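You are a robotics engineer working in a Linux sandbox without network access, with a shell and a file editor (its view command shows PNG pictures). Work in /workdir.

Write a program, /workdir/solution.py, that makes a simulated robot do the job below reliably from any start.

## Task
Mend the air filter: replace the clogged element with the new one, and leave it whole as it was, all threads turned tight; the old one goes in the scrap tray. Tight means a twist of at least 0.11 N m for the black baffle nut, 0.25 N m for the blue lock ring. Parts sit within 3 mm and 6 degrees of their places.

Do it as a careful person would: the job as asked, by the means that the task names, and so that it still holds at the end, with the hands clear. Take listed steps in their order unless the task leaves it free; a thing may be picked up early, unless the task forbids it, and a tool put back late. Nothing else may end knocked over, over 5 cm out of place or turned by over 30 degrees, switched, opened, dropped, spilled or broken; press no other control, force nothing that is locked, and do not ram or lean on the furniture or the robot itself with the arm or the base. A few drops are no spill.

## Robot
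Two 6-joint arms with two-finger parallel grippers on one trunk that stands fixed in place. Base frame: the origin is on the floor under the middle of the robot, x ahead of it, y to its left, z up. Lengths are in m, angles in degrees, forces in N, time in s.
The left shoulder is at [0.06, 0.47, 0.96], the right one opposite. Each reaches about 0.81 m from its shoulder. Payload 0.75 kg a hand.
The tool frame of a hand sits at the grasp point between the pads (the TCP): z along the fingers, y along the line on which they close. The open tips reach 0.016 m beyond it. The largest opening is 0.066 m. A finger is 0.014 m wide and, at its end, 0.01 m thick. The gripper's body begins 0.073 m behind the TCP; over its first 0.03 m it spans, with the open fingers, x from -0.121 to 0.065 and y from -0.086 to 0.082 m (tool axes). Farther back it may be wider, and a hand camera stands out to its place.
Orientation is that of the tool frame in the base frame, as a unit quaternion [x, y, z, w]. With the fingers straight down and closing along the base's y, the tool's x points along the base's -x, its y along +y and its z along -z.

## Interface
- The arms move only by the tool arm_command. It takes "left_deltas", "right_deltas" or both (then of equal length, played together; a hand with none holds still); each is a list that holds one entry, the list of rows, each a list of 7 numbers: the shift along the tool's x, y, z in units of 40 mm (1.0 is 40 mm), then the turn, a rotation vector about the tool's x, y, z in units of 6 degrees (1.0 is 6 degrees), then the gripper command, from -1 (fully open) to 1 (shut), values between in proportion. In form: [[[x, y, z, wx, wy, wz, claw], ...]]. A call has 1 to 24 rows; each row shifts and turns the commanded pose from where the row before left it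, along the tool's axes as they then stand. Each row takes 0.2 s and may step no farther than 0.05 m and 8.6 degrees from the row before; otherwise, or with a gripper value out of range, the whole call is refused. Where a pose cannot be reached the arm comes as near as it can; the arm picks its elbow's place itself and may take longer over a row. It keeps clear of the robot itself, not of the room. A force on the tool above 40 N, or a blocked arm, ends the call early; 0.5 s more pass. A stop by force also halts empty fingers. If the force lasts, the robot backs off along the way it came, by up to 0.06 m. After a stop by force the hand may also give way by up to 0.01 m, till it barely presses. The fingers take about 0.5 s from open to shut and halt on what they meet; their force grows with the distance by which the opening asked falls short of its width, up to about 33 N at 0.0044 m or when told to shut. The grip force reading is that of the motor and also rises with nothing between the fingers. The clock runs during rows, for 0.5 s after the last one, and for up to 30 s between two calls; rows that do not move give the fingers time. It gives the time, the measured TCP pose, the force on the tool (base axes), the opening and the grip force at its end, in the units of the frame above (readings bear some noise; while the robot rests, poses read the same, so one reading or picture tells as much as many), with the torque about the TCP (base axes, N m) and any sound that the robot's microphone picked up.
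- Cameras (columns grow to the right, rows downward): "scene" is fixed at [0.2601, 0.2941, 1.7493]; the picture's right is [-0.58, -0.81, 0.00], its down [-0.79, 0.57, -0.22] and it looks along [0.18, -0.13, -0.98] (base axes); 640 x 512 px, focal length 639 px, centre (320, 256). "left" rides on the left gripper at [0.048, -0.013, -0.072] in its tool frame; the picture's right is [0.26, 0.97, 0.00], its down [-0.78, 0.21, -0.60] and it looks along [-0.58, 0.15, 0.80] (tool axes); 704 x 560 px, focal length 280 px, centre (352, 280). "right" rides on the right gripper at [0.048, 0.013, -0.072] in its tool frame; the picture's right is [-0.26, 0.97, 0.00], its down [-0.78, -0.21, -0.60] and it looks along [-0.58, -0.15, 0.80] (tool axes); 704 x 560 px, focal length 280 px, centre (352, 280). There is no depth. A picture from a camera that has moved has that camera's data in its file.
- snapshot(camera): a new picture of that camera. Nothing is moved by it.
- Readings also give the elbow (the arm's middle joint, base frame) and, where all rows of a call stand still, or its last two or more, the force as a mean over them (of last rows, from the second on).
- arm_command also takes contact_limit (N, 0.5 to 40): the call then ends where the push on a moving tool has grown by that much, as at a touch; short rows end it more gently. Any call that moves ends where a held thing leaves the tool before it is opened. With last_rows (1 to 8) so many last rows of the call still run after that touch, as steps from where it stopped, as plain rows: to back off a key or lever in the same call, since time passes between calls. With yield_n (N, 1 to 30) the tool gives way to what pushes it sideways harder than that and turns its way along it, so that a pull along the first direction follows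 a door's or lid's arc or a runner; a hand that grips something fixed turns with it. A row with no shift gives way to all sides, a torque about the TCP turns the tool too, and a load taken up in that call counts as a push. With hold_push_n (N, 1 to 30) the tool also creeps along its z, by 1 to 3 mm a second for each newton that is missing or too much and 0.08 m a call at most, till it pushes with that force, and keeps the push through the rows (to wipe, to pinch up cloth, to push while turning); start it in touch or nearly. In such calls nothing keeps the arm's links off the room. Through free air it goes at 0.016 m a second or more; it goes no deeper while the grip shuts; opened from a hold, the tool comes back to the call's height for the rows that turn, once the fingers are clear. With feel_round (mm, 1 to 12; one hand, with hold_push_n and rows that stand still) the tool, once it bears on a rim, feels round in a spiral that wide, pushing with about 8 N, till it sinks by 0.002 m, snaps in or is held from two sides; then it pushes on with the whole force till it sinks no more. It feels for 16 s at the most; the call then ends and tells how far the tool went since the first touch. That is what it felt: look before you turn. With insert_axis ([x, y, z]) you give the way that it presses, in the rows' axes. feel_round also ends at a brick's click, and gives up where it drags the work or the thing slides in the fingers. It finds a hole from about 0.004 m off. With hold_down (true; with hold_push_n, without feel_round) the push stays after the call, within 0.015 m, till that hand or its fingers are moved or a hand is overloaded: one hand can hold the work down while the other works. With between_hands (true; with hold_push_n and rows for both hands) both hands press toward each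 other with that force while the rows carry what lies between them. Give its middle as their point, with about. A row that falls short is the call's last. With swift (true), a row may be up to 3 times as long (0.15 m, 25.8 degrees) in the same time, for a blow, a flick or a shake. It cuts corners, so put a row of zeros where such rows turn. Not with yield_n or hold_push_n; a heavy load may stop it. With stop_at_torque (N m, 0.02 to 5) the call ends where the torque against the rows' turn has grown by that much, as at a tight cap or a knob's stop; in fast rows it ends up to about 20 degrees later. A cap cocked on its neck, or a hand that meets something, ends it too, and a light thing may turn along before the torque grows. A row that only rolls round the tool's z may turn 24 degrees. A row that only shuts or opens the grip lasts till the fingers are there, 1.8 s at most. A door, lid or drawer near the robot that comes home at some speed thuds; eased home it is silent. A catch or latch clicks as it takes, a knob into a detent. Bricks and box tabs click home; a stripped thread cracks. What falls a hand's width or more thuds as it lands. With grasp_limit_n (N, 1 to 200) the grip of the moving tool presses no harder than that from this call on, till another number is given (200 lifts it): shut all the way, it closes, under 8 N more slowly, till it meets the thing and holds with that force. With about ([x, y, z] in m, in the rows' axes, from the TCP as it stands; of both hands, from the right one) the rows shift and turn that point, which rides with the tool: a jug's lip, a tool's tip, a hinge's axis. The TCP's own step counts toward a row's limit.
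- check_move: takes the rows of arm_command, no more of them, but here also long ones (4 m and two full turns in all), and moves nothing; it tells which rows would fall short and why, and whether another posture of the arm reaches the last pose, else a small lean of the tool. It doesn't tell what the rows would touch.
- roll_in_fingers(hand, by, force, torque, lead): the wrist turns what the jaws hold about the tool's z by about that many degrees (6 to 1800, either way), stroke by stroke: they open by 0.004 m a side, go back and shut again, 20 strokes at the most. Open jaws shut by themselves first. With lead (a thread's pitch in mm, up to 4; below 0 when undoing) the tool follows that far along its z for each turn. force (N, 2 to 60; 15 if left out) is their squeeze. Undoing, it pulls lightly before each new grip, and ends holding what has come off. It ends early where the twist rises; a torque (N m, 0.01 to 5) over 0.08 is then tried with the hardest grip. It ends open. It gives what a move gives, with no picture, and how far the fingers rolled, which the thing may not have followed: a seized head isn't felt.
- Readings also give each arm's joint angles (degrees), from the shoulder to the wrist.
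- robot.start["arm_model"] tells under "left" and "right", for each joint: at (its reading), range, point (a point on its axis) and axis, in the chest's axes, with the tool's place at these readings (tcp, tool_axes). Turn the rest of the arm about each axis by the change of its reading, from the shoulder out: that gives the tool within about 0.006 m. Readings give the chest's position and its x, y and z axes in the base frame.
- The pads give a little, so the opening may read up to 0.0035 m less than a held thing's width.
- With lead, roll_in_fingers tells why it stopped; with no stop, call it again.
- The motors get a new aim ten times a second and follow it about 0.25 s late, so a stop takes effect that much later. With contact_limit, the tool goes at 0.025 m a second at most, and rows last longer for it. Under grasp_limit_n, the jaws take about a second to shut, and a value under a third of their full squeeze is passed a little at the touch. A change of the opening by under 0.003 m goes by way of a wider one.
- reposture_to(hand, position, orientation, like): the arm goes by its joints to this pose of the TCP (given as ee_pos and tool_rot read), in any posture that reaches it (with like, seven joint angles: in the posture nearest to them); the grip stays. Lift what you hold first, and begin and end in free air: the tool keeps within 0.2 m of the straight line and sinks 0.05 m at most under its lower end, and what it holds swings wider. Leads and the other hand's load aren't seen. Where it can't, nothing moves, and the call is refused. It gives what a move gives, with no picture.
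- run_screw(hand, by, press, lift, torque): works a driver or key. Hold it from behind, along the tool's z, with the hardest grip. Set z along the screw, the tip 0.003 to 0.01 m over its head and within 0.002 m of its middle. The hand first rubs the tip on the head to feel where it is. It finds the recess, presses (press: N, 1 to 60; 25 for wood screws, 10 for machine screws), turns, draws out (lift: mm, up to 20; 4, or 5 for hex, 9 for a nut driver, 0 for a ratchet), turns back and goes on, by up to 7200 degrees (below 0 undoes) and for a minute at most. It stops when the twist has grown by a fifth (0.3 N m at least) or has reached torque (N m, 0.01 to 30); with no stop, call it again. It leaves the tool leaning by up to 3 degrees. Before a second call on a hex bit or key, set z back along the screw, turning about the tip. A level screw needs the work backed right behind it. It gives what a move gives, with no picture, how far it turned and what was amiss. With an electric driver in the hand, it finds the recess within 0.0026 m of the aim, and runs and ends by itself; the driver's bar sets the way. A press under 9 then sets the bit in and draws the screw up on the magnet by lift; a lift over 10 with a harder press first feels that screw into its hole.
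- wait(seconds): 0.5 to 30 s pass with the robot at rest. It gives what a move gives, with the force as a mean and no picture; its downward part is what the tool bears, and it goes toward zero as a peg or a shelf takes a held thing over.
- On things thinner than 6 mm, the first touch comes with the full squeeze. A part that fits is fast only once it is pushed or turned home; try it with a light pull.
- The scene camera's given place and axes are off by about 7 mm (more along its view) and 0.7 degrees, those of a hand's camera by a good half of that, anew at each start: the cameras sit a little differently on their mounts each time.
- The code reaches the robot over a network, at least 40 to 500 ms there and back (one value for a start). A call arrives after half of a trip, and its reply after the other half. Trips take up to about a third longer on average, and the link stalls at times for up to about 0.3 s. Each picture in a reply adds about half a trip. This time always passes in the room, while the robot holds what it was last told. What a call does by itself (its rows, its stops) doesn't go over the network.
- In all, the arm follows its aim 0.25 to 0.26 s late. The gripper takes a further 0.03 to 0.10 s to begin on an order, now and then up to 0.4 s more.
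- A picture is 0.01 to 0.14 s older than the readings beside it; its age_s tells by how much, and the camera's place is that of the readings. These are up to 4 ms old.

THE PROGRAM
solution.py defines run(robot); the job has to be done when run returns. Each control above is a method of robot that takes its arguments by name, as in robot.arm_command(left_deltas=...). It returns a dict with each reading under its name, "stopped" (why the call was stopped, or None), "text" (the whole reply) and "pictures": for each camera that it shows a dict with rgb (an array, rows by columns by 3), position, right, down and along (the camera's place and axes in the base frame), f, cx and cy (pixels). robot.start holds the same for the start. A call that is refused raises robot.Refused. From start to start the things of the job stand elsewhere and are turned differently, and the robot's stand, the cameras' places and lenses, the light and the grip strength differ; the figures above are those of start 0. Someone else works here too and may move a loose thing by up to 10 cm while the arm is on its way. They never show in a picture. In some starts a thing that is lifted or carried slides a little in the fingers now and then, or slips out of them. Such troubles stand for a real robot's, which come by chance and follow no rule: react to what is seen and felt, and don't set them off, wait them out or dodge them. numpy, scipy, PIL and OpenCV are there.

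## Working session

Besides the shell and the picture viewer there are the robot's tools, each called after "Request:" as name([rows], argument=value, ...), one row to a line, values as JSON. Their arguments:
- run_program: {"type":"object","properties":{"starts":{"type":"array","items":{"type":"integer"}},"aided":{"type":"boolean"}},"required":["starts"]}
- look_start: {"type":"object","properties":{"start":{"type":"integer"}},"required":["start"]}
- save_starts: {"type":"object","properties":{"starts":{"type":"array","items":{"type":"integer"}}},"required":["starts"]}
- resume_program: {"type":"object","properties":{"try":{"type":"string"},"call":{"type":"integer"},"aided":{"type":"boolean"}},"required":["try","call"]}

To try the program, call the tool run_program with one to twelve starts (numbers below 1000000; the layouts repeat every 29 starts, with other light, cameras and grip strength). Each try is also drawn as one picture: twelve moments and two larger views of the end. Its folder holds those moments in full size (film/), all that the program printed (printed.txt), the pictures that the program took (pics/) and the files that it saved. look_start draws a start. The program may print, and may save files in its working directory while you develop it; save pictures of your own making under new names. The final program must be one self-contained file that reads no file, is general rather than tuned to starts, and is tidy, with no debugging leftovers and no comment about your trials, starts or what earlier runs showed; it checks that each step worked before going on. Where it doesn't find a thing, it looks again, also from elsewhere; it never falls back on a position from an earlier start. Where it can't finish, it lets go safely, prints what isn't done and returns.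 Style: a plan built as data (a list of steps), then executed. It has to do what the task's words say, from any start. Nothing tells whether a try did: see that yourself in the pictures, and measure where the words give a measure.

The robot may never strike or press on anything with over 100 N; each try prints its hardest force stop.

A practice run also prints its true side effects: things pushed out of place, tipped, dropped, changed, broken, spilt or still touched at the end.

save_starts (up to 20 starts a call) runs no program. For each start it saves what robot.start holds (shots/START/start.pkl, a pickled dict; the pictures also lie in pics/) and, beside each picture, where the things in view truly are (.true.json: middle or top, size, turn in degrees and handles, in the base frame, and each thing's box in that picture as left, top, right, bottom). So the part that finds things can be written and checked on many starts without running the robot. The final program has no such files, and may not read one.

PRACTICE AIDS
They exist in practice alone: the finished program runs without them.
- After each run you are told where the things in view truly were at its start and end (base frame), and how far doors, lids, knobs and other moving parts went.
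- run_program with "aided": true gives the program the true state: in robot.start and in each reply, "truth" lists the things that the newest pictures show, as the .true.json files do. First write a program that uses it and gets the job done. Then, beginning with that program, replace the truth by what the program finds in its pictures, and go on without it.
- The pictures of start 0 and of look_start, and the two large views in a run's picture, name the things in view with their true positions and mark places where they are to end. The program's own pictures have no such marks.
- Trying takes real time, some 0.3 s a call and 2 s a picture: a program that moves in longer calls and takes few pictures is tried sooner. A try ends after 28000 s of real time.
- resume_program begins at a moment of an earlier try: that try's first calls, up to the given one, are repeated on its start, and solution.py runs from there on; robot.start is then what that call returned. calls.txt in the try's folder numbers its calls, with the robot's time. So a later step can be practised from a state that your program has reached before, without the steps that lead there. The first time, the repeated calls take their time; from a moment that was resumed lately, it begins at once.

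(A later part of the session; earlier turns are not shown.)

```bash
cd /workdir; ls; ls src dev runs; wc -l src/* dev/*; cat src/a_geo.py src/b_vis.py
```

```text
dev
pics
runs
shots
solution.py
src
start0
dev:
crop.py
dbg.py
e1.py
e2.py
e3.py
e4.py
e5.py
lib.py
lib0.py
m1.png
m2.png
mk.sh
mont.py
obs.pkl
obs4.pkl
res1.pkl
show.py
t1.py
t2.py
t3.py
t4.py
t5.py
t6.py
v0.py
v1.py
x1.py

runs:
003_start0
004_start7
005_start1
006_start0
006_start10
006_start13
006_start19
007_start19
008_start19
009_start15
010_start15
010_start19
010_start44
011_start15
012_start15
013_start15
014_start15

src:
a_geo.py
b_vis.py
c_arm.py
d_bench.py
e_job.py
f_run.py
     88 src/a_geo.py
    345 src/b_vis.py
    247 src/c_arm.py
     84 src/d_bench.py
    456 src/e_job.py
     21 src/f_run.py
      4 dev/crop.py
     84 dev/dbg.py
     20 dev/e1.py
     30 dev/e2.py
     44 dev/e3.py
     25 dev/e4.py
     56 dev/e5.py
     27 dev/lib.py
     41 dev/lib0.py
  13879 dev/m1.png
  16981 dev/m2.png
      2 dev/mk.sh
     11 dev/mont.py
   3343 dev/obs.pkl
    683 dev/obs4.pkl
   4147 dev/res1.pkl
     15 dev/show.py
     15 dev/t1.py
     31 dev/t2.py
     30 dev/t3.py
     32 dev/t4.py
     50 dev/t5.py
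     11 dev/t6.py
     13 dev/v0.py
    126 dev/v1.py
      2 dev/x1.py
  40943 total
import math

import cv2
import numpy as np
from scipy import ndimage
from scipy.spatial.transform import Rotation

inv = np.linalg.inv
norm = np.linalg.norm
UP = np.array([0.0, 0.0, 1.0])
JOINTS = [0, 1, 3, 4, 5, 6]      # the third of the seven readings is a dummy
TIP = 0.016                      # the fingertips reach this far beyond the TCP
OPEN = 0.066
BENCH_HEIGHTS = np.arange(0.68, 0.81, 0.03)      # the levels at which the filter is sought
RING_SEAT = 0.0494
BENCH_GREEN = np.array([108, 137, 116], np.float32)


class Trouble(Exception):
    """A step did not work out."""


# ---------------------------------------------------------------- geometry

def frame(rotation=None, origin=(0, 0, 0)):
    pose = np.eye(4)
    pose[:3, 3] = origin
    if rotation is not None:
        pose[:3, :3] = rotation
    return pose


def turned(vector):
    """Rotation matrix of a rotation vector in degrees."""
    return cv2.Rodrigues(np.radians(np.asarray(vector, float)))[0]


def turn_of(matrix):
    return Rotation.from_matrix(matrix).as_rotvec(degrees=True)


def apply(pose, points):
    return np.asarray(points) @ pose[:3, :3].T + pose[:3, 3]


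def unit(vector):
    return vector / np.maximum(norm(vector, axis=-1, keepdims=True), 1e-12)


def wrap(degrees):
    return (degrees + 180) % 360 - 180


def standing(position, yaw=0.0):
    return frame(turned((0, 0, yaw)), position)


def pointing_down(position, yaw):
    """Tool pose with the fingers straight down; at yaw 0 they close along y."""
    return frame(turned((0, 0, yaw)) @ np.diag([-1.0, 1.0, -1.0]), position)


def yaw_of(tool):
    return math.degrees(math.atan2(-tool[0, 1], tool[1, 1]))


def tilt_of(pose):
    return math.degrees(math.acos(np.clip(pose[2, 2], -1, 1)))


def raised(pose, height):
    return frame(origin=height * UP) @ pose


def tipped(pose, vector):
    """The pose turned about its own origin by a rotation vector in the outer axes."""
    return frame(turned(vector) @ pose[:3, :3], pose[:3, 3])


def difference(a, b):
    """Shift (m) and turn (rad) that take pose a to pose b, in a's axes."""
    step = inv(a) @ b
    return np.r_[step[:3, 3], np.radians(turn_of(step[:3, :3]))]


def moved(pose, step):
    return pose @ frame(turned(np.degrees(step[3:])), step[:3])


# ---------------------------------------------------------------- pictures

def is_bench(rgb):
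    red, green, blue = cv2.split(cv2.blur(rgb, (3, 3)))
    level = (red + green + blue) / 3 + 10
    return (green - (red + blue) / 2 > 0.1 * level) & (green - red > 0.09 * level) & (level > 45)


class View:
    """A picture, balanced on the bench's green, with its camera's pose.

    channel holds the images in which edges are sought, colour the masks by which things are spotted.
    """

    def __init__(self, picture):
        self.rgb = np.asarray(picture["rgb"])
        self.f, self.centre = picture["f"], np.array([picture["cx"], picture["cy"]])
        axes = np.stack([picture["right"], picture["down"], picture["along"]], 1)
        self.pose = frame(Rotation.from_matrix(axes).as_matrix(), picture["position"])
        self.blind = np.zeros(self.rgb.shape[:2], bool)
        rgb = self.rgb.astype(np.float32)
        bench = is_bench(rgb)
        if bench.mean() > 0.02:
            rgb *= BENCH_GREEN / np.median(rgb[bench], 0)
            bench = is_bench(rgb)
        red, green, blue = cv2.split(rgb)
        light = (red + green + blue) / 3
        share = 110 / (light + 10)
        self.channel = {
            "any": rgb * 0.6,
            "dark": -light,
            "grey": ((red + blue) / 2 - green) * share,
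            "blue": (blue - (red + green) / 2) * share,
            "yellow": (np.minimum(red, green) - blue) * share,
        }
        neutral = ~bench & (abs(red - blue) * share < 22)
        masks = {
            "green": bench,
            "white": neutral & (light > 110),
            "black": neutral & (light < 85),
            "brown": ((red - green) * share > 14) & (light < 100) & (self.channel["yellow"] < 48),
            "blue": self.channel["blue"] > 25,
            "yellow": self.channel["yellow"] > 48,
        }
        self.colour = {name: mask.astype(np.float32) for name, mask in masks.items()}

    def pixels(self, points):
        """Pixels of points given in the camera's frame."""
        return self.centre + self.f * points[..., :2] / np.maximum(points[..., 2:], 1e-3)

    def project(self, points):
        return self.pixels(apply(inv(self.pose), points))

    def on_level(self, pixel, height):
        """Where the ray through a pixel meets the level plane at that height."""
        ray = self.pose[:3, :3] @ np.r_[(np.asarray(pixel) - self.centre) / self.f, 1]
        return self.pose[:3, 3] + ray * (height - self.pose[2, 3]) / min(ray[2], -1e-3)

    def sees(self, pixels):
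        rows, columns = self.blind.shape
        u, v = pixels[..., 0], pixels[..., 1]
        inside = (u > 3) & (v > 3) & (u < columns - 3) & (v < rows - 3)
        return inside & ~self.blind[np.clip(v, 0, rows - 1).astype(int), np.clip(u, 0, columns - 1).astype(int)]

    def sample(self, image, pixels):
        flat = (pixels.reshape(len(pixels), -1, 2) - 0.5).astype(np.float32)
        values = cv2.remap(image, flat[..., 0], flat[..., 1], cv2.INTER_LINEAR, borderMode=cv2.BORDER_REPLICATE)
        return values.reshape(pixels.shape[:-1] + image.shape[2:])


# An outline is (points, tangents, outward directions). A model maps the camera's place, in the
# thing's own frame, to a list of (channel, outline); the channel falls off in the outward direction.

def segment(start, end, outward, count):
    start, end = np.array(start, float), np.array(end, float)
    along = (np.arange(count)[:, None] + 0.5) / count
    return start + along * (end - start), np.tile(unit(end - start), (count, 1)), np.tile(outward, (count, 1)) * 1.0


def circle(radius, height, count):
    angle = np.arange(count) * 2 * np.pi / count
    out = np.stack([np.cos(angle), np.sin(angle), 0 * angle], 1)
    return out * radius + height * UP, np.cross(UP, out), out


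def joined(*outlines):
    return tuple(np.concatenate(column) for column in zip(*outlines))


def where(outline, keep):
    return tuple(column[keep] for column in outline)


def facing(outline, eye):
    return ((eye - outline[0]) * outline[2]).sum(1) > 0


def cylinder(eye, radius, low, high, count):
    """The silhouette of a cylinder that stands on the z axis."""
    pieces = []
    for height, sign in ((low, -1), (high, 1)):
        rim = circle(radius, height, count)
        points, tangents, outward = where(rim, facing(rim, eye) != (sign * (eye[2] - height) > 0))
        pieces.append((points, tangents, unit(outward + sign * UP)))
    if norm(eye[:2]) > 1.2 * radius:
        for sign in (-1, 1):
            angle = math.atan2(eye[1], eye[0]) + sign * math.acos(radius / norm(eye[:2]))
            out = np.array([math.cos(angle), math.sin(angle), 0])
            pieces.append(segment(out * radius + low * UP, out * radius + high * UP, out,
                                  math.ceil(count * (high - low) / (10 * radius))))
    return joined(*pieces)


def visible(eye, outline, columns, beyond=0.0):
    """The part of an outline that no column (radius, low, high) hides; with beyond 1, nor backs."""
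    points = outline[0]
    hidden = np.zeros(len(points), bool)
    ray = eye - points
    rise = np.where(abs(ray[:, 2]) < 1e-6, 1e-6, ray[:, 2])
    nearest = -(points[:, :2] * ray[:, :2]).sum(1) / np.maximum((ray[:, :2] ** 2).sum(1), 1e-12)
    for radius, low, high in columns:
        first, last = np.sort(np.clip([(low - points[:, 2]) / rise, (high - points[:, 2]) / rise], -beyond, 1), 0)
        closest = points[:, :2] + np.clip(nearest, first, last)[:, None] * ray[:, :2]
        hidden |= (norm(closest, axis=1) < radius) & (last > first)
    return where(outline, ~hidden)


def silhouette(eye, columns, count):
    return joined(*[visible(eye, cylinder(eye, *column, count), [other for other in columns if other != column], 1.0)
                    for column in columns])


def find_edges(view, channel, pixels, normals, reach):
    """Offsets along the normals to the strongest nearby fall of a channel, and where one was found."""
    steps = np.arange(-reach - 1.5, reach + 1.51, 0.5)
    sideways = normals[:, ::-1] * (-1, 1)
    probes = (pixels[:, None, None] + steps[:, None, None] * normals[:, None, None]
              + np.array([-1, 0, 1])[:, None] * sideways[:, None, None])
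    profile = view.sample(view.channel[channel], probes).mean(2)
    fall, steps = profile[:, :-4] - profile[:, 4:], steps[2:-2]
    if channel == "any":
        fall = np.sqrt(8 * norm(fall, axis=2))
    peak = (fall[:, 1:-1] >= fall[:, :-2]) & (fall[:, 1:-1] > fall[:, 2:])
    score = np.where(peak, (fall * np.exp(-0.5 * (steps / (0.8 * reach + 1)) ** 2))[:, 1:-1], -1e9)
    row, best = np.arange(len(pixels)), score.argmax(1) + 1
    before, top, after = fall[row, best - 1], fall[row, best], fall[row, best + 1]
    offset = steps[best] + 0.25 * (before - after) / np.minimum(before - 2 * top + after, -1e-6)
    return offset, peak[row, best - 1] & (top > 5)


def outline_in(view, relative, outline):
    """The pixels and outward normals of an outline's part that the view shows, and its points."""
    points, tangents, outward = outline
    pixels = view.pixels(apply(relative, points))
    normals = unit(view.pixels(apply(relative, points + 1e-4 * tangents)) - pixels)[:, ::-1] * (1, -1)
    normals *= np.sign(((view.pixels(apply(relative, points + 1e-4 * outward)) - pixels) * normals).sum(1))[:, None]
    keep = view.sees(pixels)
    return pixels[keep], normals[keep], points[keep]


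class Fit:
    """The pose at which a model's outlines lie on a picture's edges.

    spread is how far (m, m, m, rad, rad, rad in the thing's own axes) the pose may lie from the
    guess; support is the share of the outline in view that was found, count its number of points.
    """

    def __init__(self, view, model, guess, spread, reaches=(6, 4, 2.5, 2)):
        camera = inv(view.pose)
        prior = np.diag((0.4 / np.asarray(spread, float)) ** 2)
        self.pose, self.support, self.count, self.information = guess, 0.0, 0, np.zeros((6, 6))
        for reach in reaches:
            relative, found, shown = camera @ self.pose, [], 0
            for channel, outline in model(inv(relative)[:3, 3]):
                pixels, normals, points = outline_in(view, relative, outline)
                if len(pixels):
                    offset, good = find_edges(view, channel, pixels, normals, reach)
                    found.append(where((points, pixels + offset[:, None] * normals, normals), good))
                    shown += len(pixels)
            if not found:
                return
            points, edges, normals = joined(*found)
            for turn in range(5):
                relative = camera @ self.pose
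                seen = apply(relative, points)
                miss = ((view.pixels(seen) - edges) * normals).sum(1)
                depth = np.maximum(seen[:, 2:], 1e-3)
                slope = view.f / depth * np.c_[normals, -(normals * seen[:, :2] / depth).sum(1)] @ relative[:3, :3]
                jacobian = np.c_[slope, np.cross(points, slope)]
                weight = (1 + (miss / max(0.6, 0.6 * reach * 0.6 ** turn)) ** 2) ** -2
                self.information = jacobian.T @ (jacobian * weight[:, None])
                pull = jacobian.T @ (weight * miss) + prior @ difference(guess, self.pose)
                self.pose = moved(self.pose, -np.linalg.solve(self.information + prior, pull))
            self.dbg = points, edges, normals, miss
            self.count = int((abs(miss) < 1.0).sum())
            self.support = self.count / shown


def sweep(view, model, guess, span, step, yaws=(0,), band=0.003):
    """The level shift and turn of a guess at which the model's outlines show the most contrast."""
    line = np.arange(-span, span + 1e-9, step)
    shifts = np.array([(x, y, 0) for x in line for y in line])
    blur = max(0.6, 0.4 * step * view.f / norm(guess[:3, 3] - view.pose[:3, 3]))
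    smooth, best = {}, (-np.inf, guess)
    for yaw in yaws:
        pose = frame(turned((0, 0, yaw)) @ guess[:3, :3], guess[:3, 3])
        score = np.zeros(len(shifts))
        for channel, outline in model(apply(inv(pose), view.pose[:3, 3])):
            points, _, outward = where(outline, slice(None, None, 3))
            if len(points) == 0:
                continue
            if channel not in smooth:
                smooth[channel] = cv2.GaussianBlur(view.channel[channel], (0, 0), blur)
            inner, outer = (view.project(apply(pose, points + sign * band * outward) + shifts[:, None])
                            for sign in (-1, 1))
            contrast = view.sample(smooth[channel], inner) - view.sample(smooth[channel], outer)
            score += (np.clip(contrast, -20, 20) * view.sees(outer) * view.sees(inner)).sum(1)
        if score.max() > best[0]:
            best = score.max(), frame(origin=shifts[score.argmax()]) @ pose
    return best[1]


# ---------------------------------------------------------------- shapes

def finger_model(opening):
    """The three straight edges of each finger's silhouette, in the tool frame."""
    lines = []
    for side in (-1, 1):
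        heel = np.array([-0.0022, side * opening / 2, TIP])
        back = np.array([-0.362, side * 0.1, -1])
        shoulder = np.array([0.0077, side * (opening / 2 + 0.0019), TIP])
        ridge = np.array([0.198, side * 0.44, -1])
        lines += [segment(heel + (0.0015, 0, 0), heel + (0.0088, 0, 0), (0, 0, 1), 14),
                  segment(heel + 0.002 * back, heel + 0.04 * back, (-1, 0, 0), 40),
                  segment(shoulder + 0.003 * ridge, shoulder + 0.02 * ridge, (1, 0, 0), 30)]
    return lambda eye: [("dark", joined(*lines))]


def finger_hulls(opening):
    """Convex pieces, in the tool frame, that enclose what a hand's camera sees of its fingers."""
    pieces = []
    for side in (-1, 1):
        corners = [(-0.0022, 0, TIP), (0.0081, 0, TIP), (0.0081, 0.002, TIP), (-0.0022, 0.002, TIP),
                   (-0.024, 0.006, -0.044), (0.02, 0.006, -0.044), (0.02, 0.029, -0.044), (-0.024, 0.029, -0.044)]
        pieces.append(np.array([(x, side * (opening / 2 + y), z) for x, y, z in corners]))
    return pieces


def base_model(columns):
    """The filter's plate and bolts, z up from the bench; columns are what stands on its axis."""
    corners = [(0.05, -0.07), (0.05, 0.07), (-0.05, 0.07), (-0.05, -0.07)]
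    outward = [(1, 0, 0), (0, 1, 0), (-1, 0, 0), (0, -1, 0)]
    plate = joined(*[segment((*corners[k], 0.008), (*corners[(k + 1) % 4], 0.008), outward[k], 40) for k in range(4)])
    columns = [(0.041, 0, 0.048), (0.027, 0.04, 0.061), *columns]

    def model(eye):
        bolts = []
        for place in ((x, y, 0) for x in (-0.039, 0.039) for y in (-0.059, 0.059)):
            points, tangents, out = cylinder(eye - place, 0.0048, 0.0093, 0.0132, 20)
            bolts.append((points + place, tangents, out))
        return [("grey", visible(eye, plate, columns)), ("dark", visible(eye, joined(*bolts), columns))]
    return model


def hand_points(opening):
    """Points, in the tool frame, on the parts of a hand that could meet something."""
    points = [(x, y, -0.073) for x in np.linspace(-0.121, 0.065, 11) for y in (-0.03, 0, 0.03)]
    points += [(x, y, -0.073) for x in (-0.035, 0, 0.035) for y in np.linspace(-0.086, 0.086, 9)]
    for back in (0, 0.015, 0.03, 0.045, 0.06):
        points += [(x * (0.007 + 0.25 * back), side * (opening / 2 + y), TIP - back)
                   for x in (-1, 1) for y in (0, 0.008 + 0.4 * back) for side in (-1, 1)]
    return np.array(points)


# Round things are stacks of columns (radius, low, high), z up from the middle of the underside.
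ELEMENT = [(0.01245, 0.0, 0.0297)]
NUT = [(0.0138, 0.0, 0.0035), (0.0112, 0.0035, 0.0152)]
RING = [(0.0293, 0.0, 0.0166)]
BOWL = [(0.0185, 0.0166, 0.066)]
DRAIN = [(0.0047, 0.068, 0.078)]


def element_model(eye):
    return [("grey", silhouette(eye, ELEMENT, 64))]


def close_element_model(eye):
    radius, _, top = ELEMENT[0]
    outer = circle(radius, top, 64)
    return [("any", joined(silhouette(eye, ELEMENT, 64), where(outer, facing(outer, eye)), circle(0.0072, top, 48)))]


def nut_model(eye):
    parts = [("dark", silhouette(eye, NUT, 64))]
    if eye[2] > 0.5 * norm(eye[:2]):
        parts.append(("dark", circle(0.0033, NUT[1][2], 16)))
    return parts


def ring_model(eye):
    parts = [("blue", visible(eye, silhouette(eye, RING, 96), [(0.021, 0.0176, 0.07)] + DRAIN))]
    if eye[2] > 0.5 * norm(eye[:2]):
        lip = circle(0.0192, RING[0][2], 48)
        points, tangents, outward = where(lip, facing(lip, eye))
        parts.append(("blue", (points, tangents, -outward)))
    return parts


def bowl_model(eye):
    return ring_model(eye) + [("yellow", silhouette(eye, DRAIN, 24))]


class Part:
    """A loose round part, with where it was last seen (pose) and how it is held and seated.

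    The pads take it at grip_height, where it is width across; seat is its height on the filter.
    """

    def __init__(self, name, colour, columns, model, close_model, grip_height, width, seat, lying_tilt):
        self.name, self.colour, self.columns = name, colour, columns
        self.model, self.close_model = model, close_model
        self.grip_height, self.width, self.seat, self.lying_tilt = grip_height, width, seat, lying_tilt
        self.radius, self.height = columns[0][0], columns[-1][2]
        self.points = np.concatenate([circle(radius, z, 16)[0] for radius, *ends in columns for z in ends])
        self.pose = None

    def resting(self, tilt):
        """Its pose on the bench, tipped by this much towards x, with its middle over the origin."""
        pose = frame(turned((0, tilt, 0)))
        points = apply(pose, self.points)
        pose[:3, 3] = -apply(pose, (0, 0, self.columns[0][2] / 2))[0], 0, -points[:, 2].min()
        return pose

    @property
    def on_filter(self):
        return self.pose is not None and norm(self.pose[:2, 3]) < 0.015 and self.pose[2, 3] > 0.04


class Thread:
    """A part that screws on: how far it sinks a turn and in all, how it is gripped, how tight it is turned."""

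    def __init__(self, name, part, model, grip_height, width, pitch, length, light_grip, twist):
        self.name, self.part, self.model, self.grip_height, self.width = name, part, model, grip_height, width
        self.pitch, self.length, self.light_grip, self.twist = pitch, length, light_grip, twist
```

```bash
cd /workdir; cat src/c_arm.py src/d_bench.py
```

```text
# ---------------------------------------------------------------- arms

class Arm:
    """One arm, steered in the bench frame: the origin lies on the bench under the filter's axis.

    The true joint angles are the readings plus offsets that are learnt from pictures of the filter's
    plate. Each joint trails its command by its sag plus its friction, so commands lead by as much.
    Waist and wrist are counted anticlockwise as seen from above.
    """

    FRICTION = np.array([0.15, 1.2, 0.28, 0.1, 0.1, 0.15])
    OFFSET_SPREAD = np.array([2.5, 0.6, 0.6, 5.0, 2.0, 4.0])

    def __init__(self, robot, name):
        self.robot, self.name = robot, name
        model, chest = robot.start["arm_model"][name], np.array(robot.start["chest position"])
        axes = np.array(robot.start["chest axes"]).T
        self.home = frame(Rotation.from_matrix(axes @ np.array(model["tool_axes"]).T).as_matrix(),
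                          axes @ model["tcp"] + chest)
        self.pivots = np.array(model["point"])[JOINTS] @ axes.T + chest
        self.axes = unit(np.array(model["axis"])[JOINTS] @ axes.T)
        self.signs = np.sign([self.axes[0, 2], 1, 1, 1, 1, -self.axes[5] @ self.home[:3, 2]])
        self.axes *= self.signs[:, None]
        self.pivots[5], self.axes[5] = self.home[:3, 3], -self.home[:3, 2]
        self.zero = np.array(model["at"])[JOINTS] * self.signs
        self.limits = np.sort(np.array(model["range"])[JOINTS] * self.signs[:, None])
        self.state = np.zeros(10)        # six joint offsets, then the bench frame's x, y, z and yaw
        self.covariance = np.diag(np.r_[self.OFFSET_SPREAD, 0.02, 0.02, 0.01, 5.0] ** 2)
        self.sag = np.array([0.0, -1.05, 0.6, 0.0, -0.6, 0.0])
        self.claw = -1.0
        self.load, self.hold = None, None        # the part in the fingers and its pose in the tool frame
        self.calibrated = False
        self.read(robot.start)
        self.command = self.joints.copy()
        self.last_look = self.joints.copy()
        self.mount = inv(self.forward(self.joints)[0]) @ View(robot.start["pictures"][name]).pose

    def forward(self, joints):
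        """The tool's pose in the base frame at these joint angles, and its Jacobian (per radian)."""
        chain, axes, pivots = np.eye(4), [], []
        for axis, pivot, angle in zip(self.axes, self.pivots, joints - self.zero):
            axes.append(chain[:3, :3] @ axis)
            pivots.append(apply(chain, pivot))
            rotation = turned(axis * angle)
            chain = chain @ frame(rotation, pivot - rotation @ pivot)
        tool = chain @ self.home
        return tool, np.c_[np.cross(axes, tool[:3, 3] - np.array(pivots)), axes].T

    def tool_at(self, state):
        return inv(standing(state[6:9], state[9])) @ self.forward(self.joints + state[:6])[0]

    @property
    def tool(self):
        return self.tool_at(self.state)

    @property
    def shoulder(self):
        return apply(inv(standing(self.state[6:9], self.state[9])), self.pivots[1])

    def bearing(self, point):
        """The yaw at which the wrist stands in the middle of its range over this point."""
        return math.degrees(math.atan2(point[1] - self.shoulder[1], point[0] - self.shoulder[0]))

    def solve(self, tool, seed=None):
        """The joint readings at which the tool truly has this pose, or None."""
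        if seed is None:
            bearing = self.bearing(tool[:3, 3])
            seed = np.array([bearing, 30, 70, 0, 80, wrap(yaw_of(tool) - bearing)])
        goal, joints = standing(self.state[6:9], self.state[9]) @ tool, seed + self.state[:6]
        for _ in range(25):
            now, jacobian = self.forward(joints)
            miss = np.r_[goal[:3, 3] - now[:3, 3], np.radians(turn_of(goal[:3, :3] @ now[:3, :3].T))]
            if abs(miss).max() < 1e-5:
                joints = joints - self.state[:6]
                margin = np.array([2, 4, 12, 2, 2, 2])
                inside = (joints > self.limits[:, 0] + margin) & (joints < self.limits[:, 1] - margin)
                return joints if inside.all() and joints[4] > 15 else None
            step = np.degrees(np.linalg.solve(jacobian.T @ jacobian + 1e-6 * np.eye(6), jacobian.T @ miss))
            joints = joints + step / max(1, abs(step).max() / 20)
        return None

    def in_reach(self, tool):
        """This pose, leant outward as far as the arm needs to reach it."""
        across = np.cross(UP, unit((tool[:3, 3] - self.shoulder) * (1, 1, 0)))
        for lean in range(0, 61, 5):
            if self.solve(tipped(tool, -lean * across)) is not None:
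                return tipped(tool, -lean * across)
        raise Trouble(f"the {self.name} hand cannot reach {np.round(tool[:3, 3], 3)}")

    def read(self, reply):
        """Take in a reply; the TCP's position refines the rounded joint angles."""
        self.reply = reply
        joints = np.array(reply[self.name + "_joint angles"])[JOINTS] * self.signs
        tool, jacobian = self.forward(joints)
        slope = np.radians(jacobian[:3])
        miss = np.array(reply[self.name + "_ee_pos"]) - tool[:3, 3]
        self.joints = joints + slope.T @ np.linalg.solve(slope @ slope.T + 0.005 ** 2 * np.eye(3), miss)
        self.opening = reply[self.name + "_opening"]
        return reply

    def play(self, commands, **options):
        """Send joint commands as rows. Returns False if a stop asked for in options ended them."""
        rows, pose = [], self.forward(self.command)[0]
        for command in commands:
            target = self.forward(command)[0]
            step = difference(pose, target)
            turn = np.degrees(step[3:])
            rolls = norm(step[:3]) < 1e-6 and norm(turn[:2]) < 1e-4
            parts = max(1, math.ceil(norm(step[:3]) / 0.048), math.ceil(norm(turn) / (23.9 if rolls else 8.5)))
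            for part in range(parts):
                shift = turned(-turn * part / parts) @ step[:3] / parts
                row = np.r_[shift / 0.04, turn / parts / 6, self.claw]
                rows.append([0.0 if abs(value) < 1e-7 else float(value) for value in row])
            pose = target
        self.command = commands[-1]
        for first in range(0, len(rows), 24):
            reply = self.read(self.robot.arm_command(**{self.name + "_deltas": [rows[first:first + 24]]}, **options))
            if reply["stopped"]:
                self.command = self.joints.copy()
            if self.load and self.opening < self.load.width - 0.008:
                part, self.load = self.load, None
                raise Trouble(f"the {part.name} slipped out of the fingers")
            if reply["stopped"] and "stop_at_torque" in options and "torque" in reply["stopped"]:
                return False
            if reply["stopped"]:
                raise Trouble(f"the {self.name} arm was stopped ({reply['stopped']})")
        return True

    def follow(self, path, learn):
        """Run through joint readings, each command leading by the sag and the friction, and end relaxed."""
        commands, last = [], self.joints
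        lead = self.command - self.joints - self.sag
        for joints in path:
            way = np.where(abs(joints - last) > 0.03, np.sign(joints - last), 0)
            wanted = np.where(way != 0, way * self.FRICTION, np.clip(lead, -self.FRICTION, self.FRICTION))
            if abs(wanted - lead)[1] > 1 and abs(joints - last)[:5].max() < 3:
                commands.append(last + self.sag + lead + 0.85 * (wanted - lead))
            lead, last = wanted, joints
            commands.append(joints + self.sag + lead)
        self.play(commands + [commands[-1]] * 2 + [path[-1] + self.sag])
        if learn:
            self.sag += 0.4 * np.clip(np.where(way != 0, path[-1] - self.joints, 0), -1, 1)

    def line(self, target, step):
        """Joint readings along the straight way to a pose."""
        start, path, joints = self.tool, [], self.joints
        end = self.solve(target)
        if end is None:
            raise Trouble(f"the {self.name} hand cannot reach {np.round(target[:3, 3], 3)}")
        roll = joints[0] + joints[5] - end[0] - end[5]
        rest = turn_of(target[:3, :3] @ (start[:3, :3] @ turned((0, 0, roll))).T)
        shift = target[:3, 3] - start[:3, 3]
        count = max(1, math.ceil(norm(shift) / step), math.ceil((abs(roll) + norm(rest)) / 7.5))
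        for share in np.arange(1, count) / count:
            rotation = turned(rest * share) @ start[:3, :3] @ turned((0, 0, roll * share))
            joints = self.solve(frame(rotation, start[:3, 3] + shift * share), joints)
            if joints is None:
                return [self.joints + (end - self.joints) * k / count for k in range(1, count + 1)]
            path.append(joints)
        return path + [end]

    def move(self, target, step=0.03, within=None, learn=True):
        """Go straight to a pose; with within, correct until the TCP is that near. Returns the miss."""
        for self.tries in range(7):
            self.follow(self.line(target, step), learn)
            miss = target[:3, 3] - self.tool[:3, 3]
            if within is None or (norm(miss[:2]) < within and abs(miss[2]) < 2 * within):
                break
        return miss

    def ease(self):
        """Stop pressing on whatever the hand bears on."""
        self.play([self.joints + self.sag])

    def roll(self, wrist, step=23.5, **options):
        """Turn the wrist alone to this reading; rising readings undo a thread."""
        end = np.r_[self.command[:5], wrist]
        count = max(1, math.ceil(abs(wrist - self.command[5]) / step))
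        path = [self.command + (end - self.command) * k / count for k in range(1, count + 1)]
        return self.play(path + [end] * 2, **options)

    def twist(self):
        """The torque with which the wrist is turning a thread home."""
        return self.reply[self.name + "_ft_torque"][2]

    def open(self, opening=OPEN):
        self.load, self.claw = None, max(-1.0, 1 - 2 * opening / OPEN)
        self.play([self.command])

    def shut(self, force, width):
        """Shut the fingers on something this wide."""
        self.claw = 1.0
        self.play([self.command], grasp_limit_n=force)
        if not -0.005 < self.opening - width < 0.0075:
            raise Trouble(f"the fingers shut to {self.opening:.4f} m instead of {width:.4f} m")

    def look(self):
        view = View(self.robot.snapshot(camera=self.name)["pictures"][self.name])
        view.pose = self.tool @ self.mount
        for piece in finger_hulls(self.opening):
            self.mask(view, piece)
        return view

    def mask(self, view, points):
        """Leave out of a view what a convex thing, given in the tool frame, covers."""
        hull = cv2.convexHull(np.clip(view.pixels(apply(inv(self.mount), points)), -3000, 3000).astype(np.int32))
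        cover = cv2.fillConvexPoly(np.zeros(view.blind.shape, np.uint8), hull, 1)
        view.blind |= cv2.dilate(cover, np.ones((7, 7), np.uint8)) > 0

    def find_mount(self):
        """Place the camera on the hand by where it sees the open fingers."""
        view = self.look()
        view.blind[:], view.pose = False, self.mount
        fit = Fit(view, finger_model(OPEN), np.eye(4), [0.005] * 3 + [0.008] * 3, (24, 16, 8, 4, 2.5, 2))
        if fit.support > 0.75:
            self.mount = inv(fit.pose) @ self.mount
        return fit.support > 0.75

    def place_by(self, view, model, guess=None):
        """Update the joint offsets and the bench frame from a view of the filter's base."""
        travel = abs(self.joints - self.last_look)[:5].max()
        covariance = self.covariance + np.diag(np.r_[np.full(6, 0.04 + 0.006 * travel), np.zeros(4)] ** 2)

        def seen(state):
            return inv(self.tool_at(state) @ self.mount)

        expected = seen(self.state)
        slope = np.array([difference(expected, seen(self.state + 1e-4 * axis)) / 1e-4 for axis in np.eye(10)]).T
        doubt = np.sqrt(np.diag(slope @ covariance @ slope.T))
        if guess is None:
            guess = sweep(view, model, np.eye(4), 0.018, 0.003) if doubt[:2].max() > 0.003 else np.eye(4)
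        reaches = (12, 8, 4, 2.5, 2) if doubt[:2].max() > 0.0015 else (6, 4, 2.5, 2)
        fit = Fit(view, model, guess, np.maximum(3 * doubt, [0.004] * 3 + [0.02] * 3), reaches)
        self.fit = fit
        if fit.support < 0.75 or fit.count < 70:
            return False
        noise = inv(fit.information / 0.5 ** 2 + np.eye(6)) + np.diag([1e-4] * 3 + [5e-4] * 3) ** 2
        gain = covariance @ slope.T @ inv(slope @ covariance @ slope.T + noise)
        measured, estimate = inv(view.pose) @ fit.pose, self.state
        for _ in range(3):
            estimate = self.state + gain @ (difference(seen(estimate), measured) + slope @ (estimate - self.state))
        self.jump = self.tool_at(estimate)[:3, 3] - self.tool[:3, 3]
        self.state, self.covariance = estimate, (np.eye(10) - gain @ slope) @ covariance
        self.last_look = self.joints.copy()
        view.pose = self.tool @ self.mount
        return True

# ---------------------------------------------------------------- the bench

CELL = 0.004
GRID = np.stack(np.meshgrid(np.arange(-0.4, 0.4, CELL), np.arange(-0.52, 0.52, CELL), [0.0], indexing="ij"), -1)[:, :, 0]


def from_above(view, colour, height):
    """A colour's mask on the grid, taken at a height over the bench, and which cells the view shows."""
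    pixels = view.project(GRID + height * UP)
    seen = view.sees(pixels)
    return view.sample(view.colour[colour], pixels) * seen, seen


def box_mean(image, size):
    return ndimage.uniform_filter(image, 2 * round(size / CELL / 2) + 1)


def find_filter(view, levels):
    """The best supported pose of the closed filter in a view, sought at these levels of the bench."""
    base = base_model([(0.032, 0.04, 0.075), (0.022, 0.06, 0.135)])

    def model(eye):
        ring = [(channel, (points + RING_SEAT * UP, *rest)) for channel, (points, *rest) in ring_model(eye - RING_SEAT * UP)]
        return base(eye) + ring

    count, _, sizes, middles = cv2.connectedComponentsWithStats(cv2.dilate(np.uint8(view.colour["blue"]), np.ones((5, 5))))
    best = (0.0, None)
    for blob in sorted(range(1, count), key=lambda blob: -sizes[blob, 4])[:4]:
        for bench in levels:
            place = view.on_level(middles[blob], bench + 0.06) - 0.06 * UP
            across = sizes[blob, 2:4].max() * norm(place + 0.06 * UP - view.pose[:3, 3]) / view.f
            if 0.035 < across < 0.13:
                guess = sweep(view, model, standing(place), 0.016, 0.004, range(-90, 90, 10), 0.004)
                fit = Fit(view, model, guess, [0.02] * 3 + [0.08] * 3, (8, 5, 3, 2))
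                if fit.count > 70 and tilt_of(fit.pose) < 12 and fit.support > best[0]:
                    best = fit.support, fit.pose
        if best[0] > 0.6:
            break
    return best


def find_tray(view):
    """The middle of the yellow tray, if the view shows most of it."""
    yellow, seen = from_above(view, "yellow", 0.024)
    labels, count = ndimage.label(ndimage.binary_opening(yellow > 0.5, iterations=2))
    for label in range(1, count + 1):
        cells = GRID[labels == label][:, :2].astype(np.float32)
        middle, sides, _ = cv2.minAreaRect(cells)
        if len(cells) * CELL ** 2 > 0.005 and 0.08 < min(sides) and 0.1 < max(sides) < 0.16:
            return np.array([*middle, 0.0])
    return None


def fit_part(view, part, guess, span=0.012, yaws=(0,)):
    """How well, and at which pose near the guess, a view shows the part as it stands or lies."""
    model = part.model
    if guess[2, 3] > 0.04:
        model, span = part.close_model, 0.0
    if span:
        guess = sweep(view, model, guess, span, 0.002, yaws, 0.002)
    lying = abs(guess[2, 2]) < 0.7
    spread = [0.003, 0.004, 0.004, 0.2, 0.03, 1e-4] if lying else [0.004, 0.004, 0.003, 0.008, 0.008, 1e-4]
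    fit = Fit(view, model, guess, spread, (5, 3, 2, 2))
    radius, low, high = part.columns[0]
    body = view.project(apply(fit.pose, circle(0.85 * radius, (low + high) / 2, 24)[0]))
    body = body[view.sees(body)]
    if fit.count < 24 or len(body) < 8 or view.sample(view.colour[part.colour], body).mean() < 0.5:
        return 0.0, guess
    return fit.support, fit.pose


def search_part(view, part):
    """The best supported pose of a part anywhere on the bench, in whichever way it has come to rest."""
    mask, _ = from_above(view, part.colour, part.columns[0][2] / 2)
    score = box_mean(mask, 1.6 * part.radius) - box_mean(mask, 5 * part.radius)
    peaks = (score > 0.25) & (score == ndimage.maximum_filter(score, 9))
    best = (0.0, None)
    for place in GRID[peaks][np.argsort(-score[peaks])[:8]]:
        for tilt, yaws, handicap in ((0, (0,), 0), (180, (0,), 0.03), (part.lying_tilt, range(0, 360, 15), 0.03)):
            support, pose = fit_part(view, part, standing(place) @ part.resting(tilt), 0.016, yaws)
            if support - handicap > best[0] and -0.008 < apply(pose, part.points)[:, 2].min() < 0.016:
                best = support - handicap, pose
    return best
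```

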